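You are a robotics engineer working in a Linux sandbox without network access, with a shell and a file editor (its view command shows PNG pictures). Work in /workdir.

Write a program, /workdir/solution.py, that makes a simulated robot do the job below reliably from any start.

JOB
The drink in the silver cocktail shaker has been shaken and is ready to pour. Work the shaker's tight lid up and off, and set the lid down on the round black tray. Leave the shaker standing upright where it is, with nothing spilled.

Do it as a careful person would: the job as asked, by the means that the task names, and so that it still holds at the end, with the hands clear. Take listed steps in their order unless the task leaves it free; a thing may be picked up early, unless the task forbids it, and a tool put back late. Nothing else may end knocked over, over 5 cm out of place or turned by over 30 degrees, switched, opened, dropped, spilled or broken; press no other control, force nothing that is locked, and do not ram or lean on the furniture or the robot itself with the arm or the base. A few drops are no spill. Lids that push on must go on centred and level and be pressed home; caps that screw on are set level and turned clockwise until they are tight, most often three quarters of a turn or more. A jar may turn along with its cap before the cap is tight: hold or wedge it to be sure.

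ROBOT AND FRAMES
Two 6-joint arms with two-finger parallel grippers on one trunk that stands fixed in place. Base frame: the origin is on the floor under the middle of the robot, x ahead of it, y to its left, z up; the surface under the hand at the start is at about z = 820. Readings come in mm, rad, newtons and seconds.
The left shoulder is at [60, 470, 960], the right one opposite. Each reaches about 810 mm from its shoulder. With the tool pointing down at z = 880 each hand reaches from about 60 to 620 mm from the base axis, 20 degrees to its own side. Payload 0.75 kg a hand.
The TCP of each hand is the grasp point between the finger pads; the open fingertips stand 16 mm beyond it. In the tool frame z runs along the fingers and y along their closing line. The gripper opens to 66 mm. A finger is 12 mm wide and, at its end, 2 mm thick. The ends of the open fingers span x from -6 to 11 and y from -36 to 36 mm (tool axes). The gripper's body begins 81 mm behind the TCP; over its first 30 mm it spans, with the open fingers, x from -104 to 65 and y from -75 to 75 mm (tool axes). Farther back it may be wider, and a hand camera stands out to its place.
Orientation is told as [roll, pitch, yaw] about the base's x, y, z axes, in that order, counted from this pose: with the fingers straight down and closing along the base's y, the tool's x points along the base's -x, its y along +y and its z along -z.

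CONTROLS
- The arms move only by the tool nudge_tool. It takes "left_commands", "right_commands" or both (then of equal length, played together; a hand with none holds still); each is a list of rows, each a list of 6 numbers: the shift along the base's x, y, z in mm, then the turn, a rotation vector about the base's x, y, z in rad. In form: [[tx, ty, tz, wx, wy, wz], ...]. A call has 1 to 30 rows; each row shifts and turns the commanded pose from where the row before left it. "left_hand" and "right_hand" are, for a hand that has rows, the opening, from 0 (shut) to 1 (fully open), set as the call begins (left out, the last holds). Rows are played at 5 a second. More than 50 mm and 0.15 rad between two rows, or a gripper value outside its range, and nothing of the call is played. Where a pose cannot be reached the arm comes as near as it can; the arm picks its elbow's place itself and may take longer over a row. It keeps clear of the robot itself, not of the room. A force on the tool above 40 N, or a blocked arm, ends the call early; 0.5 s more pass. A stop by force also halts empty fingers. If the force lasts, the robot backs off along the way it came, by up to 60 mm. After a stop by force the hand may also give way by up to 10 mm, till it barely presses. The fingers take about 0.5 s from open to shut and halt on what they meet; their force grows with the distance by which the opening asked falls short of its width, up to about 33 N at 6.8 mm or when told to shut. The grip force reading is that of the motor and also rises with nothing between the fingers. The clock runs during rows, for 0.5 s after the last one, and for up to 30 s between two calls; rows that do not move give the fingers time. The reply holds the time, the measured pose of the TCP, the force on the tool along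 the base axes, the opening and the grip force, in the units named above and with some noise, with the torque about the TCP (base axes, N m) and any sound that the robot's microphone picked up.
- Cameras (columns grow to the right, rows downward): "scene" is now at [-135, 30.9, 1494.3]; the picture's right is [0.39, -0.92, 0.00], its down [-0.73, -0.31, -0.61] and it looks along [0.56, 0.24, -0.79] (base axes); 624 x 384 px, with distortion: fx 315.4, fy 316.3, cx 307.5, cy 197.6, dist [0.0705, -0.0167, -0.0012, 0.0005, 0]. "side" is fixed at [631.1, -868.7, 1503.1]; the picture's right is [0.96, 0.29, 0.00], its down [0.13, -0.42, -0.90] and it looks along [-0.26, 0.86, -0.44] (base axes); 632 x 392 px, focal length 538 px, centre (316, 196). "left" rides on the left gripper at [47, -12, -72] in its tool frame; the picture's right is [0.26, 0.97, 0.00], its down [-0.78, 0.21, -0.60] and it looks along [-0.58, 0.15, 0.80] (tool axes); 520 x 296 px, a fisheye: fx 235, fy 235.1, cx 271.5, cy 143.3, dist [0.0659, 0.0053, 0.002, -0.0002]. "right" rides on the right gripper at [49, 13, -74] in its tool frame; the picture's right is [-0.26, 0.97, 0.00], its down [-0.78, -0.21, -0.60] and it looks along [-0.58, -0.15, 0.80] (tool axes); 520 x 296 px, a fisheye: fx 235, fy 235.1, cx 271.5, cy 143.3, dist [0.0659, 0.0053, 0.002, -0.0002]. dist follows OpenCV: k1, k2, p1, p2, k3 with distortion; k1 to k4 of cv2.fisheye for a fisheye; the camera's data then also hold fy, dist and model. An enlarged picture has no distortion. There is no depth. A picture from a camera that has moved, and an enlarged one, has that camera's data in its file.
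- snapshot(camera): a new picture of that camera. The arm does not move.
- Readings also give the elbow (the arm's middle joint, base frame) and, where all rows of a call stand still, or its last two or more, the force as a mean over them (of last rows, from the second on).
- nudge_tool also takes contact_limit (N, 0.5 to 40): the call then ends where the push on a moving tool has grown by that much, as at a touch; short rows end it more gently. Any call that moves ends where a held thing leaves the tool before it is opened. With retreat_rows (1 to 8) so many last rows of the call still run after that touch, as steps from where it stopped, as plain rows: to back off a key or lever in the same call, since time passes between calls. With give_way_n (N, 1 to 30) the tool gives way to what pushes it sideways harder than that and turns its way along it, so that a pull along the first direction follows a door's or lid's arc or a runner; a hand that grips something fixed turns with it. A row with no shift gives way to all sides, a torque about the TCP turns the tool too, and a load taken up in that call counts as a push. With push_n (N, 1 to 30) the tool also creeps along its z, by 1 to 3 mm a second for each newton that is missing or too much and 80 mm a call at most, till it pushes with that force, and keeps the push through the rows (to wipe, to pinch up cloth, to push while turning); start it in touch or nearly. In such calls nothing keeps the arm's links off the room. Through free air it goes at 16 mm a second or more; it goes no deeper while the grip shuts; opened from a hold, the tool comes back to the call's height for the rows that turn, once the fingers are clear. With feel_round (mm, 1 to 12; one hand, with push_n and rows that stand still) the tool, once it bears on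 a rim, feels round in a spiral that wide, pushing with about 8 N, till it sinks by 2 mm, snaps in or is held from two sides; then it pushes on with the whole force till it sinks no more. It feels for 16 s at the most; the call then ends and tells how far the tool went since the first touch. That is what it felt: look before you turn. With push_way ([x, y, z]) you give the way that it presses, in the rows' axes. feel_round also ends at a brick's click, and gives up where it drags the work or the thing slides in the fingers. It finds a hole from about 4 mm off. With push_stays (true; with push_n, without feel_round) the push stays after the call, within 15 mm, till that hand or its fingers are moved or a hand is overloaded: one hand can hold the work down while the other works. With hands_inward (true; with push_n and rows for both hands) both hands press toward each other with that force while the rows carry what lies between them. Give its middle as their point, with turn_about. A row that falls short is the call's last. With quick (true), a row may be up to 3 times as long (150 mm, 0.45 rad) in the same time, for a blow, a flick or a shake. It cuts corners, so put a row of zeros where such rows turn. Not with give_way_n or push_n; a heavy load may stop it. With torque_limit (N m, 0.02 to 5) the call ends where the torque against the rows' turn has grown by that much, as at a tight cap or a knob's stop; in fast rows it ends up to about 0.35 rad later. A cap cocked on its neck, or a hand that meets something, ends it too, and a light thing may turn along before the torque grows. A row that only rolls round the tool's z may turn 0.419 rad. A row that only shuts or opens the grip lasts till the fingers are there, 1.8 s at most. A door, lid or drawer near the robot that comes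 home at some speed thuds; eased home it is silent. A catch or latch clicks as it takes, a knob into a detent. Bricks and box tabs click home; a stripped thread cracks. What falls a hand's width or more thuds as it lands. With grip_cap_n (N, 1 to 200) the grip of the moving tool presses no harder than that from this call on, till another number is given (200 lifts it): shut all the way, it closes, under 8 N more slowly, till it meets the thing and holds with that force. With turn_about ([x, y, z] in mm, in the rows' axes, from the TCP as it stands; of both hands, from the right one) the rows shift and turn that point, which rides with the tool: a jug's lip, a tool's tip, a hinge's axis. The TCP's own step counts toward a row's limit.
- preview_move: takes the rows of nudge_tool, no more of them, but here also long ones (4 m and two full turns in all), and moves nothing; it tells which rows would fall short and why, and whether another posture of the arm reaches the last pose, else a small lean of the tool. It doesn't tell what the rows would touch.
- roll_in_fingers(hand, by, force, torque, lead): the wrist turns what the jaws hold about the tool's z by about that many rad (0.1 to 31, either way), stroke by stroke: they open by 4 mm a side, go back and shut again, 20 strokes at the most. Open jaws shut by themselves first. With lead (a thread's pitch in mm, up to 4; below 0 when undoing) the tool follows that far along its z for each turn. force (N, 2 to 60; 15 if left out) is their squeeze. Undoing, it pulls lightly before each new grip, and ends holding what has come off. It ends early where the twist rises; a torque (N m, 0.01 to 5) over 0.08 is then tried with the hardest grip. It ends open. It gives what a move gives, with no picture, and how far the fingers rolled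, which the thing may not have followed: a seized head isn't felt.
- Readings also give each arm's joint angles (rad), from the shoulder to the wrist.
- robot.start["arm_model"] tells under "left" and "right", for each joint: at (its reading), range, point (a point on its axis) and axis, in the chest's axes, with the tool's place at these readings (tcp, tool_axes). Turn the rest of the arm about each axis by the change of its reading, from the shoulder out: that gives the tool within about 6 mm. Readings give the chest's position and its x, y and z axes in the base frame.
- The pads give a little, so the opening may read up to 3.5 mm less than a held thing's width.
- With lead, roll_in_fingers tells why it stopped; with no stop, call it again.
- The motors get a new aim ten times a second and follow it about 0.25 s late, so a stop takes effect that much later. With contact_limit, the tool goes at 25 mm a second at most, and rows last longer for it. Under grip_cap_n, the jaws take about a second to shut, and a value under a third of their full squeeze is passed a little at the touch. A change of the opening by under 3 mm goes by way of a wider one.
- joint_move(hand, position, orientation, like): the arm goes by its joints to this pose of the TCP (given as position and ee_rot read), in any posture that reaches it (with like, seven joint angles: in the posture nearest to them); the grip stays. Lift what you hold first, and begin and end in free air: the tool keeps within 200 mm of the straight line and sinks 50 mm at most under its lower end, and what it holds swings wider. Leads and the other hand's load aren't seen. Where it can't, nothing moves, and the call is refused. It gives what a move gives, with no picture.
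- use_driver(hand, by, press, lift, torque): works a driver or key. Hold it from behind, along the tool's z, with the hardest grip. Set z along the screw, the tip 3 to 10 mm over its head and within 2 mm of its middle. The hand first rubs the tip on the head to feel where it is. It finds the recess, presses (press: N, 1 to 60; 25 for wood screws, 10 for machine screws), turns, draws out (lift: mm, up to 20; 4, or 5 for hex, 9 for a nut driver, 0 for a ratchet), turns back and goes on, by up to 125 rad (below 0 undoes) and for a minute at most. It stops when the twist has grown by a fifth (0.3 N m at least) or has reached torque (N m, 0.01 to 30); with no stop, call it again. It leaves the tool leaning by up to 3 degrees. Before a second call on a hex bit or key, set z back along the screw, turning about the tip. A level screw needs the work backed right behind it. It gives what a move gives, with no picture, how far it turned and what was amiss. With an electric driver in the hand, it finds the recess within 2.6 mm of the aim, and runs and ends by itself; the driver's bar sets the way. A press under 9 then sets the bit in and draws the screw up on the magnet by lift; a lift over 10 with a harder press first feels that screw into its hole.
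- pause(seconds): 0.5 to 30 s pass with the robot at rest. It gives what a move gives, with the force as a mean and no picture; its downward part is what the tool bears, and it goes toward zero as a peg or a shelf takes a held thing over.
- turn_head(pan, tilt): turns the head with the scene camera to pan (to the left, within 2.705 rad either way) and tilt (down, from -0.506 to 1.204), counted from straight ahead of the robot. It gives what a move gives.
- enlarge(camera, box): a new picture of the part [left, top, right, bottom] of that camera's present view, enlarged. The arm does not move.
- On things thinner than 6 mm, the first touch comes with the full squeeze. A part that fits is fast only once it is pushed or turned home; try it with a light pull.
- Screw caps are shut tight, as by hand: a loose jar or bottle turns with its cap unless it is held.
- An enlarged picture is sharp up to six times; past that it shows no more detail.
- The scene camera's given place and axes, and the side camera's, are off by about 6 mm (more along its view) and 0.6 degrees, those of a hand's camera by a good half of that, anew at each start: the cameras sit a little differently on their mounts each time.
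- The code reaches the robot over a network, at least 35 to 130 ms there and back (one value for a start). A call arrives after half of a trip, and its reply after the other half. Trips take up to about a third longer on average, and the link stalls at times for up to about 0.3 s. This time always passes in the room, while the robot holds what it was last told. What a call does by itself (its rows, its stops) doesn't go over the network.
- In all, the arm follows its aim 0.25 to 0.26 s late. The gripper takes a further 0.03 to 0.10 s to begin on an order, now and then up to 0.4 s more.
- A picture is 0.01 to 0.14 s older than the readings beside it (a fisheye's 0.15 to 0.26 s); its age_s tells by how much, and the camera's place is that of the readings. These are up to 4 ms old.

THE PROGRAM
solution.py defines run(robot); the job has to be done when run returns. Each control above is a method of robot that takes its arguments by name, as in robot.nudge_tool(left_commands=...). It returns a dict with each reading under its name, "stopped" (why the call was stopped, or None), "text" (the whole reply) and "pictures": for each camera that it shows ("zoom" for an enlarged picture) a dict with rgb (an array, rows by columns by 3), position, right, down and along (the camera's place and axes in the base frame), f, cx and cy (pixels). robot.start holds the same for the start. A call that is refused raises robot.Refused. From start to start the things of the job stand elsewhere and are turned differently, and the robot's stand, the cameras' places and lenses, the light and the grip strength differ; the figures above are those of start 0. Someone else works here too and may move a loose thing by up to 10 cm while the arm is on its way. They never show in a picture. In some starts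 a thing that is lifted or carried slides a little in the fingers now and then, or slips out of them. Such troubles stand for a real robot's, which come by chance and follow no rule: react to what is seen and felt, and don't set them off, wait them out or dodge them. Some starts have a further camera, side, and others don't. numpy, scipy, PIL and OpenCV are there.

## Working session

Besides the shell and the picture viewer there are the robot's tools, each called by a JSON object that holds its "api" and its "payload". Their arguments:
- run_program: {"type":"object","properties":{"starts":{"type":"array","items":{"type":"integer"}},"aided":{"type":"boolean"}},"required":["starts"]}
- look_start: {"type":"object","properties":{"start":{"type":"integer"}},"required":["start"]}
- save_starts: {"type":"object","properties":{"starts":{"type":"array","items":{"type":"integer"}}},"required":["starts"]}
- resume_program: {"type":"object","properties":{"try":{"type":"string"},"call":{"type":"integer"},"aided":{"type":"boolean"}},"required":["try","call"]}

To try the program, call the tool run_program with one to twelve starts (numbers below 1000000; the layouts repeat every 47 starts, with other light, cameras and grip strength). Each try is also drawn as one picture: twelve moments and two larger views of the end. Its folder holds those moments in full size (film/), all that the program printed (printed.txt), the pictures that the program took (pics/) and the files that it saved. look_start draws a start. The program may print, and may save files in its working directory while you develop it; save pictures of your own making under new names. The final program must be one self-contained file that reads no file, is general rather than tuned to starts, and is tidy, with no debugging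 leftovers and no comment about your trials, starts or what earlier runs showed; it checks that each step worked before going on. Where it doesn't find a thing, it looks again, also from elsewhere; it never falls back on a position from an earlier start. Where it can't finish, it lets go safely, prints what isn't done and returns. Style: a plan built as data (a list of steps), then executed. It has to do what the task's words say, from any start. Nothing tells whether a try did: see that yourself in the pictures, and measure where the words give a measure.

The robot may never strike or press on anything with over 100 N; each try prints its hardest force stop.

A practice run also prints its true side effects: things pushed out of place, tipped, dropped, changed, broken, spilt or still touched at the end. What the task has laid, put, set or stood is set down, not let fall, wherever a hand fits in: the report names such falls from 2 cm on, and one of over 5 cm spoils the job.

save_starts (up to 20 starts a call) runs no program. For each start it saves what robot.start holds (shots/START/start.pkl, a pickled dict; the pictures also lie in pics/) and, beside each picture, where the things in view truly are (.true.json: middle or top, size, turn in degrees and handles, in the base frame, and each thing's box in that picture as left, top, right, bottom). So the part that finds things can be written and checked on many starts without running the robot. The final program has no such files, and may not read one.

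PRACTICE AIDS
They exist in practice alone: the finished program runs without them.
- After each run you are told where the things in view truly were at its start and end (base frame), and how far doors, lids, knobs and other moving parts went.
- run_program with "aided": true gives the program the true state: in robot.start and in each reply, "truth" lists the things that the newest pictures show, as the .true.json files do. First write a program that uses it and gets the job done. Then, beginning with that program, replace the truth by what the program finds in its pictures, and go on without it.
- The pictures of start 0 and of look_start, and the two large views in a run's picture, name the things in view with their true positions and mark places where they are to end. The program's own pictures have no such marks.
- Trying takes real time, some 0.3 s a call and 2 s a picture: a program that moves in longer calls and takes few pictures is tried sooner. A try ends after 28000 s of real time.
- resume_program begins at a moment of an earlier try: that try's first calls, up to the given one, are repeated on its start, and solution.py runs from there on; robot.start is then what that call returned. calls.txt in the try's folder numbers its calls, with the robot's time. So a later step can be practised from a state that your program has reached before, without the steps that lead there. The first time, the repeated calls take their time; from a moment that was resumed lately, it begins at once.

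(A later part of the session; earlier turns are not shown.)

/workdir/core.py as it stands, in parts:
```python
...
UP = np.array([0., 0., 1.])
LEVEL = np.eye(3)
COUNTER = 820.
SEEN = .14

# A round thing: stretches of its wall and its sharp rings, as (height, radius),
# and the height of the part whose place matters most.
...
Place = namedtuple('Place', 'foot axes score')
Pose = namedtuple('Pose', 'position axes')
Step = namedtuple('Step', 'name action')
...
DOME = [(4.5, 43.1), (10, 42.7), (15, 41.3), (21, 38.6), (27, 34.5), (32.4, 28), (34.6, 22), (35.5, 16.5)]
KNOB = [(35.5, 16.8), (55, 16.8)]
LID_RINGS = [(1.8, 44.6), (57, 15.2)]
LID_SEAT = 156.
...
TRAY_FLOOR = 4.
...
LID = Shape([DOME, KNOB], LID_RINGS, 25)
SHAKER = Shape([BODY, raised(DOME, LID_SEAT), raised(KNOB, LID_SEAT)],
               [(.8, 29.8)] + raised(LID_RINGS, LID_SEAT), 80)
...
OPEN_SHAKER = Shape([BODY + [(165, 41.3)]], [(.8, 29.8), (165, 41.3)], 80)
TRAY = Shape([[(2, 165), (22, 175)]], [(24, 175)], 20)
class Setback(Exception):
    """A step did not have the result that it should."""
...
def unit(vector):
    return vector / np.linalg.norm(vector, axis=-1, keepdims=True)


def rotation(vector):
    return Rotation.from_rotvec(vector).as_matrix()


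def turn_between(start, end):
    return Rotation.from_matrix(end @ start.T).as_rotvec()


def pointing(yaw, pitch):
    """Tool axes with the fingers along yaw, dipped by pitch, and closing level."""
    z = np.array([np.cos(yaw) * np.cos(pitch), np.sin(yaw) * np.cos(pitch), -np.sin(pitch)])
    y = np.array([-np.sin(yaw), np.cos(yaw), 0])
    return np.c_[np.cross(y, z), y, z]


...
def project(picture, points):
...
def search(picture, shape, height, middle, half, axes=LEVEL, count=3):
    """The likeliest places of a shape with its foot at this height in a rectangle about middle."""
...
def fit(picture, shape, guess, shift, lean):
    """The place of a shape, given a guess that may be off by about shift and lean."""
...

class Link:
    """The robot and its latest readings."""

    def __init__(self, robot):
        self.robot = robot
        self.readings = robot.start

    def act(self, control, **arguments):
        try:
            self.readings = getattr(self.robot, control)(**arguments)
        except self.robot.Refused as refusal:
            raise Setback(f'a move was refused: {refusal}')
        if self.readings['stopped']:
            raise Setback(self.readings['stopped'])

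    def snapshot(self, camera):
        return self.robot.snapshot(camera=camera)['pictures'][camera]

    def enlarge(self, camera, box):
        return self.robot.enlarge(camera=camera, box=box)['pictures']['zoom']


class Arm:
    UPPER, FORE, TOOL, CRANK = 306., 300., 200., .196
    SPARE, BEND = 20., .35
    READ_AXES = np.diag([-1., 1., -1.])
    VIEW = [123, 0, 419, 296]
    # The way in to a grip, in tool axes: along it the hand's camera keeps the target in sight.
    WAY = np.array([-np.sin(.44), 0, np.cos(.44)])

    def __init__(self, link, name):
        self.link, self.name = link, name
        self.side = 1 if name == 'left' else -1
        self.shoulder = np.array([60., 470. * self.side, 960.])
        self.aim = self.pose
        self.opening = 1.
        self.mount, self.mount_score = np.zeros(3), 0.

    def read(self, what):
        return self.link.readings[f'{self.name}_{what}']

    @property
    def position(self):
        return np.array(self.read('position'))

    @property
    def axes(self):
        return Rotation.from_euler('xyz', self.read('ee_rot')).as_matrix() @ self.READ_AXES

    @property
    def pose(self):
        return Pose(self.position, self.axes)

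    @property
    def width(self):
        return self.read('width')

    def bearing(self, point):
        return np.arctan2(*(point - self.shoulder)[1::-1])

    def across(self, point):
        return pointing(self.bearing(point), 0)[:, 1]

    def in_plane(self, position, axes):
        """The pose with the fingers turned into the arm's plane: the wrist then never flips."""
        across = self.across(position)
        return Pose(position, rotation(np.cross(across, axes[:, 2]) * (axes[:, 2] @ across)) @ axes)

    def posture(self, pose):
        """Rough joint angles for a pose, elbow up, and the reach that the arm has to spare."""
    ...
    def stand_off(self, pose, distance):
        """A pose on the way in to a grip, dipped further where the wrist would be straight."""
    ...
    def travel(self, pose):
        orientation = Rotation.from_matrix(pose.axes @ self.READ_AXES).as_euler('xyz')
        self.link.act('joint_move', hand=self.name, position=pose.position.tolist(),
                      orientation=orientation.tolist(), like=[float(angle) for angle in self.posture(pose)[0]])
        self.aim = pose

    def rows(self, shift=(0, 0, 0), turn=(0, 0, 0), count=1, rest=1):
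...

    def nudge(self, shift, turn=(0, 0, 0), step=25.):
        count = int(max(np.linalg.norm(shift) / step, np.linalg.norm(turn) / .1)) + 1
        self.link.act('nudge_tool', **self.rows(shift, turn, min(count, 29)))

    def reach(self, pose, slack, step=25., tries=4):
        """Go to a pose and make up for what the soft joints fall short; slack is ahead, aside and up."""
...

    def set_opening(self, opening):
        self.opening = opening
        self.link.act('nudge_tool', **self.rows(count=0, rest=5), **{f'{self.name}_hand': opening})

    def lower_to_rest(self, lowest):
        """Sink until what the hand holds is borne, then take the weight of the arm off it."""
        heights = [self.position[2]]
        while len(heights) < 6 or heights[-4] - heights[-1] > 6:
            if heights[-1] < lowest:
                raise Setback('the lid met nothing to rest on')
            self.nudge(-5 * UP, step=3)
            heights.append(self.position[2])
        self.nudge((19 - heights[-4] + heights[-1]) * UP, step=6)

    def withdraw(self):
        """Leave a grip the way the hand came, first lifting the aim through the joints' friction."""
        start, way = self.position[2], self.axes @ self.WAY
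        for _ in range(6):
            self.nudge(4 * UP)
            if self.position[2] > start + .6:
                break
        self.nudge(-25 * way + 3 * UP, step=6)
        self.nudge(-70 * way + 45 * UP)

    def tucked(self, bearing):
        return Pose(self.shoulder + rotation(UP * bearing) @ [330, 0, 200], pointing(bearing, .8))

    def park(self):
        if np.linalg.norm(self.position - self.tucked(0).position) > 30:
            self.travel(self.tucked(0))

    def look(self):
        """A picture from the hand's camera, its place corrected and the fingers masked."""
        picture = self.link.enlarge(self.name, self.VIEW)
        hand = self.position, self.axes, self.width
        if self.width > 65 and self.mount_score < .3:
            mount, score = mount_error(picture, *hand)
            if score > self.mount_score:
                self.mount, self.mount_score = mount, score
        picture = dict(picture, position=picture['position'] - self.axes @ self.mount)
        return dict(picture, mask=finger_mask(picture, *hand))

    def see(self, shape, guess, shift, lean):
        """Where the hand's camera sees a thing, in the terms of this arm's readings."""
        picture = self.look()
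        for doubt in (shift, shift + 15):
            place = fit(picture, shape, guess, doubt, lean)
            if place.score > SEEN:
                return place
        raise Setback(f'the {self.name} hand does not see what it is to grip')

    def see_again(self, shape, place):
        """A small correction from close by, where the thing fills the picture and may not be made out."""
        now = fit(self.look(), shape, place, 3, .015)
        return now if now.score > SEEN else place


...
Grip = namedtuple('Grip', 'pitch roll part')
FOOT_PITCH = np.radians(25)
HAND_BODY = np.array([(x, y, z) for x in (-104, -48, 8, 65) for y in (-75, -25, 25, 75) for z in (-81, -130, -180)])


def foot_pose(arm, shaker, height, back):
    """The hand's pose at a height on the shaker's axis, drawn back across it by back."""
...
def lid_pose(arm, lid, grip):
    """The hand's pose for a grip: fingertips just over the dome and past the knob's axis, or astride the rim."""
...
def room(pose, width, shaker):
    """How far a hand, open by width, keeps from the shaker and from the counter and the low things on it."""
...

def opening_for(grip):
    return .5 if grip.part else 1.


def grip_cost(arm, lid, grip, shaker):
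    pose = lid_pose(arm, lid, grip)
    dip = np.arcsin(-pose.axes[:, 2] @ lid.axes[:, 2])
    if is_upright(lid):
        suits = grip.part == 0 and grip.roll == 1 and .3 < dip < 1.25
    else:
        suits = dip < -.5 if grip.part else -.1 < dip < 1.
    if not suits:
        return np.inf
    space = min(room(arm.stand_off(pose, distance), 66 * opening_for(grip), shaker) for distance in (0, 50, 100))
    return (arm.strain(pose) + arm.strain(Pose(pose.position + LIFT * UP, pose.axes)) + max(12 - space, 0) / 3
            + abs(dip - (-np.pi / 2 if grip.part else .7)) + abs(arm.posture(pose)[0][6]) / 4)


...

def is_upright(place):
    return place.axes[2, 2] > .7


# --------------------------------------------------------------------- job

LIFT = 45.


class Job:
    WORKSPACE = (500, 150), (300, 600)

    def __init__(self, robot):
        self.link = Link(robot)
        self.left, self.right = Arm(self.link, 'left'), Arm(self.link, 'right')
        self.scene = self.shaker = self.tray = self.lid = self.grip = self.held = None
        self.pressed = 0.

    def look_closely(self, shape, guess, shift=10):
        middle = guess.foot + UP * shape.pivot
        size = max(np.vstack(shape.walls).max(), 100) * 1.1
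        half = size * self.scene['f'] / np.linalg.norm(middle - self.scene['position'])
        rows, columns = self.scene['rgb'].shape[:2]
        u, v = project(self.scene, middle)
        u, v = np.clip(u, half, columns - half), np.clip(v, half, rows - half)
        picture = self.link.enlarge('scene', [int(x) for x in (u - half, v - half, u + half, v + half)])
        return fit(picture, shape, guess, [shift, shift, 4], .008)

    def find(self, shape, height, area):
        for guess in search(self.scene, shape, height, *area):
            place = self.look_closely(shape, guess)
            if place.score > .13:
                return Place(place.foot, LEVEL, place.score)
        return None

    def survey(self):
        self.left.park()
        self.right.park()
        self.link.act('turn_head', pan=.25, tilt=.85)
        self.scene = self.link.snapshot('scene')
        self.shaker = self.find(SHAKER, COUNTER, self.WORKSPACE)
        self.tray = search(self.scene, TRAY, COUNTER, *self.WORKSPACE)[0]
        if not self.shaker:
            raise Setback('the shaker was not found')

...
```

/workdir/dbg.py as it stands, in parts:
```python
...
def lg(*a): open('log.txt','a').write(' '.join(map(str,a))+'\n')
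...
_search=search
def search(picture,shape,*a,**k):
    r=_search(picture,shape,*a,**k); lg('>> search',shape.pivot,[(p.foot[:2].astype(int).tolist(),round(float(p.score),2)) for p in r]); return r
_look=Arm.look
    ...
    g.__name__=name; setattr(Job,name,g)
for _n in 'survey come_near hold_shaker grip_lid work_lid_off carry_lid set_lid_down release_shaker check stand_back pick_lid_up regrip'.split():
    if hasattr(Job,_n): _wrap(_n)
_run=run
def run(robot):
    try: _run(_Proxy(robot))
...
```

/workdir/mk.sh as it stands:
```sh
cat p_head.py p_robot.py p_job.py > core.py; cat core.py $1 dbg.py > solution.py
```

```bash
cd /workdir && sed -i '/^SEATED_LID = /d' p_head.py && python - <<'EOF'
s=open('p_robot.py').read()
s=s.replace('''        self.readings = robot.start

    def act''','''        self.readings = robot.start
        self.aims = {}

    def pose(self, hand):
        turn = Rotation.from_euler('xyz', self.readings[f'{hand}_ee_rot']).as_matrix()
        return Pose(np.array(self.readings[f'{hand}_position']), turn @ READ_AXES)

    def act''')
s=s.replace('''        if self.readings['stopped']:
            raise Setback''','''        if self.readings['stopped']:
            for hand in self.aims:
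                if f'{hand}_commands' in arguments or arguments.get('hand') == hand:
                    self.aims[hand] = self.pose(hand)
            raise Setback''')
s=s.replace('''class Link:
    """The robot and its latest readings."""
''','''READ_AXES = np.diag([-1., 1., -1.])


class Link:
    """The robot, its latest readings, and the poses that its soft arms are told to hold."""
''')
s=s.replace("    READ_AXES = np.diag([-1., 1., -1.])\n    VIEW","    VIEW").replace("self.READ_AXES","READ_AXES")
s=s.replace('''        self.aim = self.pose
        self.opening = 1.
''','''        self.close_by = False
''').replace('''        self.mount, self.mount_score = np.zeros(3), 0.
''','''        self.mount, self.mount_score = np.zeros(3), 0.
        link.aims[name] = link.pose(name)
''')
a=s.index("    def read(self, what):"); b=s.index("    def bearing(")
s=s[:a]+'''    @property
    def position(self):
        return self.link.pose(self.name).position

    @property
    def axes(self):
        return self.link.pose(self.name).axes

    @property
    def width(self):
        return self.link.readings[f'{self.name}_width']

'''+s[b:]
a=s.index("        self.aim = pose\n"); b=s.index("    def nudge(")
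s=s[:a]+'''        self.link.aims[self.name] = pose

    def rows(self, shift=(0, 0, 0), turn=(0, 0, 0), count=1, rest=1):
        """Rows for a move, which the aim is taken to have made."""
        rows = []
        for _ in range(count):
            old = self.link.aims[self.name]
            new = self.in_plane(old.position + np.divide(shift, count), rotation(np.divide(turn, count)) @ old.axes)
            rows.append(np.r_[new.position - old.position, turn_between(old.axes, new.axes)].tolist())
            self.link.aims[self.name] = new
        return {f'{self.name}_commands': rows + [[0.] * 6] * rest}

'''+s[b:]
a=s.index("    def set_opening("); b=s.index("    def look(")
s=s[:a]+'''    def set_opening(self, opening):
        self.link.act('nudge_tool', **self.rows(count=0, rest=5), **{f'{self.name}_hand': opening})

    def lower_to_rest(self, lowest):
        """Sink until the hand no longer follows, as what it holds is borne."""
        heights = [self.position[2]]
        while len(heights) < 4 or heights[-4] - heights[-1] > 6:
            if heights[-1] < lowest:
                raise Setback('the lid met nothing to rest on')
            self.nudge(-5 * UP, step=3)
            heights.append(self.position[2])

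    def ease_off(self):
        """Aim where the hand is, so that it neither pushes nor pulls."""
        self.nudge(self.position + 6 * UP - self.link.aims[self.name].position, step=6)

    def leave(self, opening=1.):
        """Let go and leave the way the hand came, first lifting the aim through the joints' friction."""
        if not self.close_by:
            return
        self.ease_off()
        self.set_opening(opening)
        start, way = self.position[2], self.axes @ self.WAY
        for _ in range(5):
            self.nudge(4 * UP)
            if self.position[2] > start + .6:
                break
        self.nudge(-25 * way + 3 * UP, step=6)
        self.nudge(-70 * way + 45 * UP)
        self.close_by = False

    def tucked(self, bearing):
        return Pose(self.shoulder + rotation(UP * bearing) @ [330, 0, 200], pointing(bearing, .8))

    def park(self):
        if np.linalg.norm(self.position - self.tucked(0).position) < 30:
            return
        if self.position[2] < 1050:
            self.travel(self.tucked(self.bearing(self.position)))
        self.travel(self.tucked(0))

'''+s[b:]
s=s.replace('''        for doubt in (shift, shift + 15):
            place = fit(picture, shape, guess, doubt, lean)
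            if place.score > SEEN:
''','''        for doubt, needed in [((shift, lean), SEEN), ((shift + 15, lean + .03), SEEN + .03)]:
            place = fit(picture, shape, guess, *doubt)
            if place.score > needed:
''')
open('p_robot.py','w').write(s)

s=open('p_job.py').read()
s=s[:s.index('# --------------------------------------------------------------------- job')]
s=s.replace("FOOT_PITCH = np.radians(25)\n","FOOT_PITCH = np.radians(25)\nLIFT = 45.\n")
s=s.replace('''def is_upright(place):
    return place.axes[2, 2] > .7


''','')
s=s.replace("if is_upright(lid):","if is_upright(lid.axes):")
s+='''# --------------------------------------------------------------------- job

class Eyes:
    """What the head's camera finds."""
    WORKSPACE = (500, 150), (300, 600)
    HEAD_POSES = [(.25, .85), (-.15, .8), (.65, .8), (.25, 1.1)]
    LYING = [rotation([np.pi, 0, 0])] + [rotation(UP * heading) @ rotation([np.radians(125), 0, 0])
                                         for heading in np.radians(np.arange(0, 360, 30))]

    def __init__(self, link):
        self.link = link
        self.head = self.scene = None

    def look_for(self, name, finder):
        for head in self.HEAD_POSES:
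            if head != self.head:
                self.link.act('turn_head', pan=head[0], tilt=head[1])
                self.head = head
            self.scene = self.link.snapshot('scene')
            place = finder()
            if place:
                return place
        raise Setback(f'the {name} was not found')

    def look_closely(self, shape, guess, shift=10, lean=.008):
        middle = guess.foot + guess.axes[:, 2] * shape.pivot
        size = max(np.vstack(shape.walls).max(), 100) * 1.1
        half = size * self.scene['f'] / np.linalg.norm(middle - self.scene['position'])
        rows, columns = self.scene['rgb'].shape[:2]
        u, v = project(self.scene, middle)
        u, v = np.clip(u, half, columns - half), np.clip(v, half, rows - half)
        picture = self.link.enlarge('scene', [int(x) for x in (u - half, v - half, u + half, v + half)])
        return fit(picture, shape, guess, [shift, shift, 4], lean)

    def shaker(self):
        found = []
        for shape in (SHAKER, OPEN_SHAKER):
            found += [(guess, shape) for guess in search(self.scene, shape, COUNTER, *self.WORKSPACE)]
        best = Place(None, LEVEL, .14)
        for guess, shape in sorted(found, key=lambda item: -item[0].score):
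            best = max(best, self.look_closely(shape, guess), key=lambda place: place.score)
            if best.score > .2:
                break
        return None if best.foot is None else best._replace(axes=LEVEL)

    def tray(self):
        place = search(self.scene, TRAY, COUNTER, *self.WORKSPACE)[0]
        return place if place.score > .22 else None

    def lid_at(self, guess):
        place = self.look_closely(LID, guess, 8, .1)
        return place if place.score > .21 else None

    def loose_lid(self):
        for attitudes, tries in [([LEVEL], 2), (self.LYING, 8)]:
            guesses = [guess for axes in attitudes
                       for guess in search(self.scene, LID, COUNTER + rest_height(axes), *self.WORKSPACE, axes)]
            for guess in sorted(guesses, key=lambda place: -place.score)[:tries]:
                place = self.lid_at(guess)
                if place:
                    return place
        return None

    def still_there(self, shaker):
        for shape in (SHAKER, OPEN_SHAKER):
            now = self.look_closely(shape, shaker, 4)
            if now.score > .13 and level_distance(now.foot, shaker.foot) < 10:
                return True
        return False


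class Job:
    HOVER = 80.

    def __init__(self, robot):
        self.link = Link(robot)
        self.eyes = Eyes(self.link)
        self.left, self.right = Arm(self.link, 'left'), Arm(self.link, 'right')
        self.shaker = self.tray = self.lid = None
        self.grip, self.in_hand, self.floor = Grip(0, 1, 0), None, None
        self.holds_shaker = self.carries_lid = False

    def take_stock(self):
        """With the free hands out of the way, see where everything is now."""
        for arm in (self.left, self.right):
            if not arm.close_by:
                arm.park()
        if self.carries_lid:
            return
        self.lid = None
        self.tray = self.eyes.look_for('tray', self.eyes.tray)
        self.shaker = self.eyes.look_for('shaker', self.eyes.shaker)
        self.lid = self.eyes.lid_at(Place(self.shaker.foot + UP * LID_SEAT, LEVEL, 0))
        if not self.lid and not self.holds_shaker:
            self.lid = self.eyes.look_for('lid', self.eyes.loose_lid)

    def lid_on_shaker(self):
        return self.lid is not None and self.lid.foot[2] > COUNTER + 100

    def lid_on_tray(self):
        return (self.lid is not None and not self.lid_on_shaker()
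                and level_distance(self.lid.foot + self.lid.axes[:, 2] * 15, self.tray.foot) < 120)

    def face_lid(self):
        arm = self.left
        self.grip = choose_grip(arm, self.lid, self.shaker)
        pose = arm.stand_off(lid_pose(arm, self.lid, self.grip), 200)
        arm.travel(arm.tucked(arm.bearing(pose.position)))
        arm.travel(pose)

    def face_shaker(self):
        self.right.travel(foot_pose(self.right, self.shaker, 180, 170))
        if not self.eyes.still_there(self.shaker):
            raise Setback('the shaker has been moved')

    def hold_shaker(self):
        arm = self.right
        arm.close_by = True
        arm.travel(foot_pose(arm, self.shaker, 80, 140))
        self.link.act('pause', seconds=.5)
        place = arm.see(SHAKER, self.shaker, 18, .06)
        for height, back, shift, lean in [(48, 90, 5, .03), (34, 55, 2.5, .015)]:
            arm.reach(foot_pose(arm, place, height, back), slack=(8, 2, 5))
            place = arm.see(SHAKER, place, shift, lean)
        if not self.eyes.still_there(self.shaker):
            raise Setback('the shaker has been moved')
        for back in (42, 30, 18, 9):
            arm.reach(foot_pose(arm, place, 30, back), slack=(3, .8, 3), step=5, tries=3)
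        arm.set_opening(0)
        if arm.width < 60:
            raise Setback('the right hand has no hold on the shaker')
        self.holds_shaker = True

    def grip_lid(self):
        arm = self.left
        arm.close_by = True
        arm.travel(arm.stand_off(lid_pose(arm, self.lid, self.grip), 140))
        arm.set_opening(opening_for(self.grip))
        lid = arm.see(LID, self.lid, 20, .06)
        if self.lid_on_shaker():
            self.grip = choose_grip(arm, lid, self.shaker._replace(foot=lid.foot - UP * LID_SEAT))
        for distance, shift, lean in [(80, 6, .03), (45, 4, .02)]:
            arm.reach(arm.stand_off(lid_pose(arm, lid, self.grip), distance), slack=(8, 2, 5))
            lid = arm.see(LID, lid, shift, lean)
        arm.reach(arm.stand_off(lid_pose(arm, lid, self.grip), 22), slack=(4, 1, 3), step=8, tries=2)
        lid = arm.see_again(LID, lid)
        arm.reach(lid_pose(arm, lid, self.grip), slack=(2, 1, 1.5), step=5)
        arm.set_opening(0)
        self.in_hand = Place((lid.foot - arm.position) @ arm.axes, arm.axes.T @ lid.axes, 0)
        self.check_hold()

    def has_lid(self):
        """Whether the lid is between the fingers; if it has slid there, note its new place."""
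        arm = self.left
        if not (arm.width < 10 if self.grip.part else 28 < arm.width < 37):
            return False
        guess = Place(arm.position + arm.axes @ self.in_hand.foot, arm.axes @ self.in_hand.axes, 0)
        lid = fit(arm.look(), LID, guess, [3, 3, 8], .04)
        if lid.score > SEEN:
            self.in_hand = Place((lid.foot - arm.position) @ arm.axes, arm.axes.T @ lid.axes, 0)
        return lid.score > SEEN or not self.grip.part

    def check_hold(self):
        if not self.has_lid():
            raise Setback('the lid is not in the fingers')

    def work_lid_off(self):
        """Pull in small steps against the other hand, and rock the lid if it stays."""
        left, right = self.left, self.right
        start, foot_height, foot_width = left.position, right.position[2], right.width
        pull = 6 * UP - 1.2 * unit((start - left.shoulder) * [1, 1, 0])
        right.nudge(-14 * UP if self.link.aims['right'].position[2] > foot_height else -8 * UP, step=5)
        for count in range(16):
            rock = left.across(start) * .05 * np.cos(np.pi * count / 2) * (count > 5)
            try:
                self.link.act('nudge_tool', **left.rows(pull, rock, 2), **right.rows(-1.5 * UP, count=2))
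            except Setback:
                right.nudge(-14 * UP, step=5)
            if left.width < 28:
                raise Setback('the lid has slipped out of the fingers')
            if right.width < foot_width - 2:
                self.holds_shaker = False
                raise Setback('the shaker slips in the fingers')
            if (left.position[2] - start[2]) - (right.position[2] - foot_height) > 10:
                break
        else:
            raise Setback('the lid does not come off')
        self.carries_lid = True
        left.nudge(start + LIFT * UP - left.position, step=12)
        right.ease_off()
        self.check_hold()

    def lift_lid(self):
        self.carries_lid = True
        self.left.ease_off()
        self.left.nudge((LIFT + 15) * UP, step=8)
        self.check_hold()

    def pose_over_tray(self):
        """The hand's pose with the lid level, or as it lay, over the tray and as near its middle as it reaches."""
        arm = self.left
        axes, lid_axes = arm.axes, arm.axes @ self.in_hand.axes
        if is_upright(lid_axes):
            axes = rotation(np.cross(lid_axes[:, 2], UP)) @ axes
        axes = rotation(UP * (arm.bearing(self.tray.foot) - arm.bearing(arm.position))) @ axes
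        foot = self.tray.foot + UP * (TRAY_FLOOR + rest_height(axes @ self.in_hand.axes) + self.HOVER)
        for short in (0, 20, 40, 60):
            position = foot - axes @ self.in_hand.foot - short * unit((foot - arm.shoulder) * [1, 1, 0])
            if arm.posture(Pose(position, axes))[1] > arm.SPARE:
                break
        return arm.in_plane(position, axes)

    def carry_lid(self):
        arm = self.left
        self.tray = self.eyes.look_for('tray', self.eyes.tray)
        goal = self.pose_over_tray()
        if arm.position[2] > COUNTER + 200:
            arm.nudge(110 * unit((goal.position - arm.position) * [1, 1, 0]))
        elif not is_clear(Pose(arm.position, arm.axes), goal, self.shaker):
            arm.travel(Pose(arm.tucked(arm.bearing(arm.position)).position, arm.axes))
        for _ in range(3):
            arm.reach(goal, slack=20, tries=1)
            self.check_hold()
            self.tray = self.eyes.look_for('tray', self.eyes.tray)
            goal = self.pose_over_tray()
            if level_distance(goal.position, arm.position) < 30:
                self.floor = goal.position[2] - self.HOVER
                return
        raise Setback('the tray does not stay in one place')

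    def set_lid_down(self):
        arm = self.left
        arm.nudge(min(self.floor + 40 - arm.position[2], -20) * UP, step=8)
        arm.lower_to_rest(self.floor - 50)
        self.carries_lid = False
        arm.leave(opening_for(self.grip))

    def release_shaker(self):
        self.holds_shaker = False
        self.right.leave()

    def stand_back(self):
        """After a setback each hand leaves, unless it has the loose lid or the shaker safely in it."""
        self.carries_lid = self.carries_lid and self.has_lid()
        if not self.carries_lid:
            self.left.leave(opening_for(self.grip))
        if not self.holds_shaker:
            self.right.leave()

    def put_lid_anywhere(self):
        if self.carries_lid:
            self.left.nudge(-20 * UP, step=8)
            self.floor = COUNTER + 40
            self.left.lower_to_rest(self.floor - 50)
            self.carries_lid = False


def make_plan(job):
    """The steps that are left, as things now stand."""
    hold = [Step('go to the shaker', job.face_shaker), Step('hold the shaker', job.hold_shaker)]
    face, grip = [Step('go to the lid', job.face_lid)], [Step('grip the lid', job.grip_lid)]
    work_off, lift = [Step('work the lid off', job.work_lid_off)], [Step('lift the lid', job.lift_lid)]
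    deliver = [Step('carry the lid to the tray', job.carry_lid), Step('set the lid down', job.set_lid_down)]
    release = [Step('let go of the shaker', job.release_shaker)]
    if job.carries_lid:
        return deliver + release
    if job.lid_on_shaker():
        return face + ([] if job.holds_shaker else hold) + grip + work_off + deliver + release
    if job.holds_shaker:
        return release
    return [] if job.lid_on_tray() else face + grip + lift + deliver


def execute(plan):
    """Carry out the steps up to the first setback; tells whether all went well."""
    for step in plan:
        try:
            step.action()
        except Setback as setback:
            print(f'Could not {step.name}: {setback}')
            return False
    return True


def run(robot):
    job = Job(robot)
    look = [Step('stand back', job.stand_back), Step('see how things stand', job.take_stock)]
    for _ in range(ROUNDS):
        if execute(look):
            plan = make_plan(job)
            if not plan:
                print('Done: the lid rests on the tray and the shaker stands open.')
                return
            execute(plan)
    for step in [Step('put the lid down', job.put_lid_anywhere), Step('stand back', job.stand_back),
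                 Step('let go of the shaker', job.release_shaker)]:
        execute([step])
    print('Not done: the lid was not seen resting on the tray.')
'''
s=s.replace('''def opening_for(grip):''','''def is_clear(start, end, shaker):
    """Whether a hand with the lid in it passes the shaker on the straight way between two poses."""
    turn = turn_between(start.axes, end.axes)
    way = [Pose(start.position + part * (end.position - start.position), rotation(part * turn) @ start.axes)
           for part in np.linspace(.15, 1, 8)]
    return all(room(pose, 66, shaker) > 15 and level_distance(pose.position, shaker.foot) > 130 for pose in way)


def opening_for(grip):''')
open('p_job.py','w').write(s)

s=open('p_head.py').read()
s=s.replace('''def pointing(yaw, pitch):''','''def level_distance(a, b):
    return np.linalg.norm((a - b)[:2])


def is_upright(axes):
    return axes[2, 2] > .7


def rest_height(axes):
    """How high the lid's foot is over a surface on which the lid rests with these axes."""
    height, radius = np.vstack([DOME, KNOB, LID_RINGS]).T
    return max(radius * np.hypot(*axes[:2, 2]) - height * axes[2, 2]) + 1.8


def pointing(yaw, pitch):''').replace("SEEN = .14\n","SEEN = .14\nROUNDS = 9\n")
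open('p_head.py','w').write(s)
s=open('dbg.py').read()
s=s.replace("'survey come_near hold_shaker grip_lid work_lid_off carry_lid set_lid_down release_shaker check stand_back pick_lid_up regrip'","'take_stock face_lid face_shaker hold_shaker grip_lid work_lid_off lift_lid carry_lid set_lid_down release_shaker stand_back put_lid_anywhere'")
s=s.replace("_run=run\n","""_cg=choose_grip
def choose_grip(arm,lid,sh):
    g=_cg(arm,lid,sh); lg('>> grip',np.degrees(g.pitch).round(1),g.roll,g.part,'cost',round(grip_cost(arm,lid,g,sh),2),'lid',lid.foot,(100*lid.axes[:,2]).round()); return g
_print=print
def print(*a): lg('PRINT',*a); _print(' '.join(map(str,a))[:70])
_run=run
""")
s=s.replace("""r=_search(picture,shape,*a,**k); lg('>> search',shape.pivot,""","""r=_search(picture,shape,*a,**k); lg('>> search',shape.pivot,(100*r[0].axes[:,2]).round(),""")
open('dbg.py','w').write(s)
EOF
cat > x1.py <<'EOF'


_carry=Job.carry_lid
def _drop(self):
    if getattr(self,'dropped',0): return _carry(self)
    self.dropped=1
    rng=np.random.default_rng(int(abs(self.left.position.sum())*1000)%100000)
    d=rng.uniform(15,70); arm=self.left
    arm.nudge(d*unit((self.tray.foot-arm.position)*[1,1,0]))
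    arm.set_opening(1); self.link.act('pause',seconds=1)
    raise Setback(f'practice drop at {d:.0f}')
Job.carry_lid=_drop
EOF
sh mk.sh x1.py; python -m pyflakes core.py 2>/dev/null; python -c "import core"
```

```text
(no output)
```

{"api": "run_program", "payload": {"starts": [23,7,10,14], "aided": true}}

```text
start 23: the program ran to its end; ended at 411 s after 239 calls; force stops 0; side effects: none; picture: runs/018_start23/film.png
truly, at the start (base frame, mm): cocktail shaker middle [559.0, -79.0, 903.0], turned 129.0 degrees; round tray middle [585.0, 322.0, 832.0], turned -96.0 degrees; shaker lid middle [559.0, -79.0, 1005.0], turned 129.0 degrees; cocktail cherry middle [679.0, -202.0, 833.0], turned 60.0 degrees; cocktail cherry middle [679.0, -134.0, 833.0], turned -40.0 degrees; garnish dish middle [695.0, -170.0, 835.0], turned -88.0 degrees; cocktail cherry middle [711.0, -236.0, 833.0], turned 110.0 degrees; cocktail cherry middle [711.0, -168.0, 833.0], turned 10.0 degrees
truly, at the end (base frame, mm): cocktail shaker middle [568.0, -79.0, 903.0], turned 124.0 degrees; round tray middle [585.0, 322.0, 832.0], turned -96.0 degrees; shaker lid middle [586.0, 52.0, 849.0], turned -159.0 degrees; shot glass middle [685.0, 80.0, 850.0], turned -90.0 degrees; shot glass middle [685.0, 0.0, 850.0], turned -90.0 degrees; cocktail cherry middle [711.0, -100.0, 833.0], turned -90.0 degrees; cocktail cherry middle [679.0, -134.0, 833.0], turned -40.0 degrees; garnish dish middle [695.0, -170.0, 835.0], turned -88.0 degrees; cocktail cherry middle [711.0, -168.0, 833.0], turned 10.0 degrees; bar spoon middle [655.0, -490.0, 824.0], turned -88.0 degrees; cocktail cherry middle [679.0, -202.0, 833.0], turned 60.0 degrees
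truly, parts that move: right glass cupboard door turns from 0 (shut) to 108 (open) degrees: 0 at the start, 0 to 0 on the way, 0 at the end
Could not carry the lid to the tray: practice drop at 39
Could not grip the lid: the left hand does not see what it is to grip
Could not grip the lid: the left hand does not see what it is to grip
Could not grip the lid: the left hand does not see what it is to grip
Could not grip the lid: the left hand does not see what it is to grip
Could not grip the lid: the left hand does not see what it is to grip
Could not grip the lid: the left hand does not see what it is to grip
Could not grip the lid: the left hand does not see what it is to grip
Not done: the lid was not seen resting on the tray.

start 7: the program ran to its end; ended at 269 s after 137 calls; force stops 0; side effects: none; picture: runs/018_start7/film.png
truly, at the start (base frame, mm): cocktail shaker middle [446.0, -65.0, 903.0], turned -99.0 degrees; round tray middle [590.0, 308.0, 832.0], turned 92.0 degrees; shaker lid middle [446.0, -65.0, 1005.0], turned -99.0 degrees; cocktail cherry middle [629.0, -184.0, 833.0], turned -40.0 degrees; cocktail cherry middle [629.0, -252.0, 833.0], turned 60.0 degrees; garnish dish middle [645.0, -220.0, 835.0], turned -88.0 degrees; cocktail cherry middle [661.0, -218.0, 833.0], turned 10.0 degrees; cocktail cherry middle [661.0, -150.0, 833.0], turned -90.0 degrees
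truly, at the end (base frame, mm): cocktail shaker middle [449.0, -61.0, 903.0], turned -101.0 degrees; round tray middle [590.0, 308.0, 832.0], turned 92.0 degrees; bar spoon middle [605.0, -540.0, 824.0], turned -88.0 degrees; muddler middle [665.0, -520.0, 834.0], turned -93.0 degrees; shaker lid middle [557.0, 121.0, 865.0], turned -68.0 degrees; cocktail cherry middle [629.0, -252.0, 833.0], turned 60.0 degrees
truly, parts that move: ice bucket handle turns from 93 (shut) to -93 (open) degrees: 93 at the start, 93 to 93 on the way, 93 at the end; right glass cupboard door turns from 0 (shut) to 108 (open) degrees: 0 at the start, 0 to 0 on the way, 0 at the end
Could not carry the lid to the tray: practice drop at 56
Could not go to the lid: the lid lies where the hand cannot take it
Could not go to the lid: a move was refused: it found no way there; no
Could not go to the lid: the lid lies where the hand cannot take it
Could not go to the lid: the lid lies where the hand cannot take it
Could not go to the lid: the lid lies where the hand cannot take it
Could not go to the lid: a move was refused: it found no way there; no
Could not go to the lid: a move was refused: it found no way there; no
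Not done: the lid was not seen resting on the tray.

start 10: the program ran to its end; ended at 357 s after 236 calls; force stops 0; side effects: none; picture: runs/018_start10/film.png
truly, at the start (base frame, mm): cocktail shaker middle [430.0, -6.0, 903.0], turned 110.0 degrees; round tray middle [505.0, 295.0, 832.0], turned 174.0 degrees; shaker lid middle [430.0, -6.0, 1005.0], turned 110.0 degrees
truly, at the end (base frame, mm): cocktail shaker middle [442.0, -4.0, 903.0], turned 103.0 degrees; round tray middle [505.0, 295.0, 832.0], turned 174.0 degrees; shaker lid middle [422.0, 114.0, 849.0], turned -147.0 degrees; sugar glass middle [430.0, 589.0, 855.0], turned -90.0 degrees; bar spoon middle [605.0, -490.0, 824.0], turned -88.0 degrees; muddler middle [665.0, -470.0, 834.0], turned -93.0 degrees
truly, parts that move: right glass cupboard door turns from 0 (shut) to 108 (open) degrees: 0 at the start, 0 to 0 on the way, 0 at the end
Could not carry the lid to the tray: practice drop at 41
Could not grip the lid: the left hand does not see what it is to grip
Could not grip the lid: the left hand does not see what it is to grip
Could not grip the lid: the lid is not in the fingers
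Could not grip the lid: the left hand does not see what it is to grip
Could not grip the lid: the left hand does not see what it is to grip
Could not grip the lid: the left hand does not see what it is to grip
Could not grip the lid: the left hand does not see what it is to grip
Not done: the lid was not seen resting on the tray.

start 14: the program ran to its end; ended at 323 s after 173 calls; force stops 0; side effects: none; picture: runs/018_start14/film.png
truly, at the start (base frame, mm): cocktail shaker middle [383.0, 58.0, 903.0], turned 8.0 degrees; round tray middle [573.0, 359.0, 832.0], turned -12.0 degrees; shaker lid middle [383.0, 58.0, 1005.0], turned 8.0 degrees; cocktail cherry middle [629.0, -84.0, 833.0], turned -40.0 degrees; cocktail cherry middle [629.0, -152.0, 833.0], turned 60.0 degrees; shot glass middle [635.0, 21.0, 850.0], turned -90.0 degrees
truly, at the end (base frame, mm): cocktail shaker middle [394.0, 64.0, 903.0], turned 1.0 degrees; round tray middle [573.0, 359.0, 832.0], turned -12.0 degrees; sugar glass middle [430.0, 641.0, 855.0], turned -90.0 degrees; bar spoon middle [605.0, -440.0, 824.0], turned -88.0 degrees; teaspoon middle [575.0, 641.0, 827.0], turned -10.0 degrees; muddler middle [665.0, -420.0, 834.0], turned -93.0 degrees; jigger middle [630.0, -685.0, 864.0], turned -90.0 degrees
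truly, parts that move: right glass cupboard door turns from 0 (shut) to 108 (open) degrees: 0 at the start, 0 to 0 on the way, 0 at the end
Could not carry the lid to the tray: practice drop at 29
Could not go to the lid: the lid lies where the hand cannot take it
Could not go to the lid: the lid lies where the hand cannot take it
Could not carry the lid to the tray: the lid is not in the fingers
Could not go to the lid: the lid lies where the hand cannot take it
Could not go to the lid: the lid lies where the hand cannot take it
Could not go to the lid: the lid lies where the hand cannot take it
Could not go to the lid: the lid lies where the hand cannot take it
Not done: the lid was not seen resting on the tray.
```

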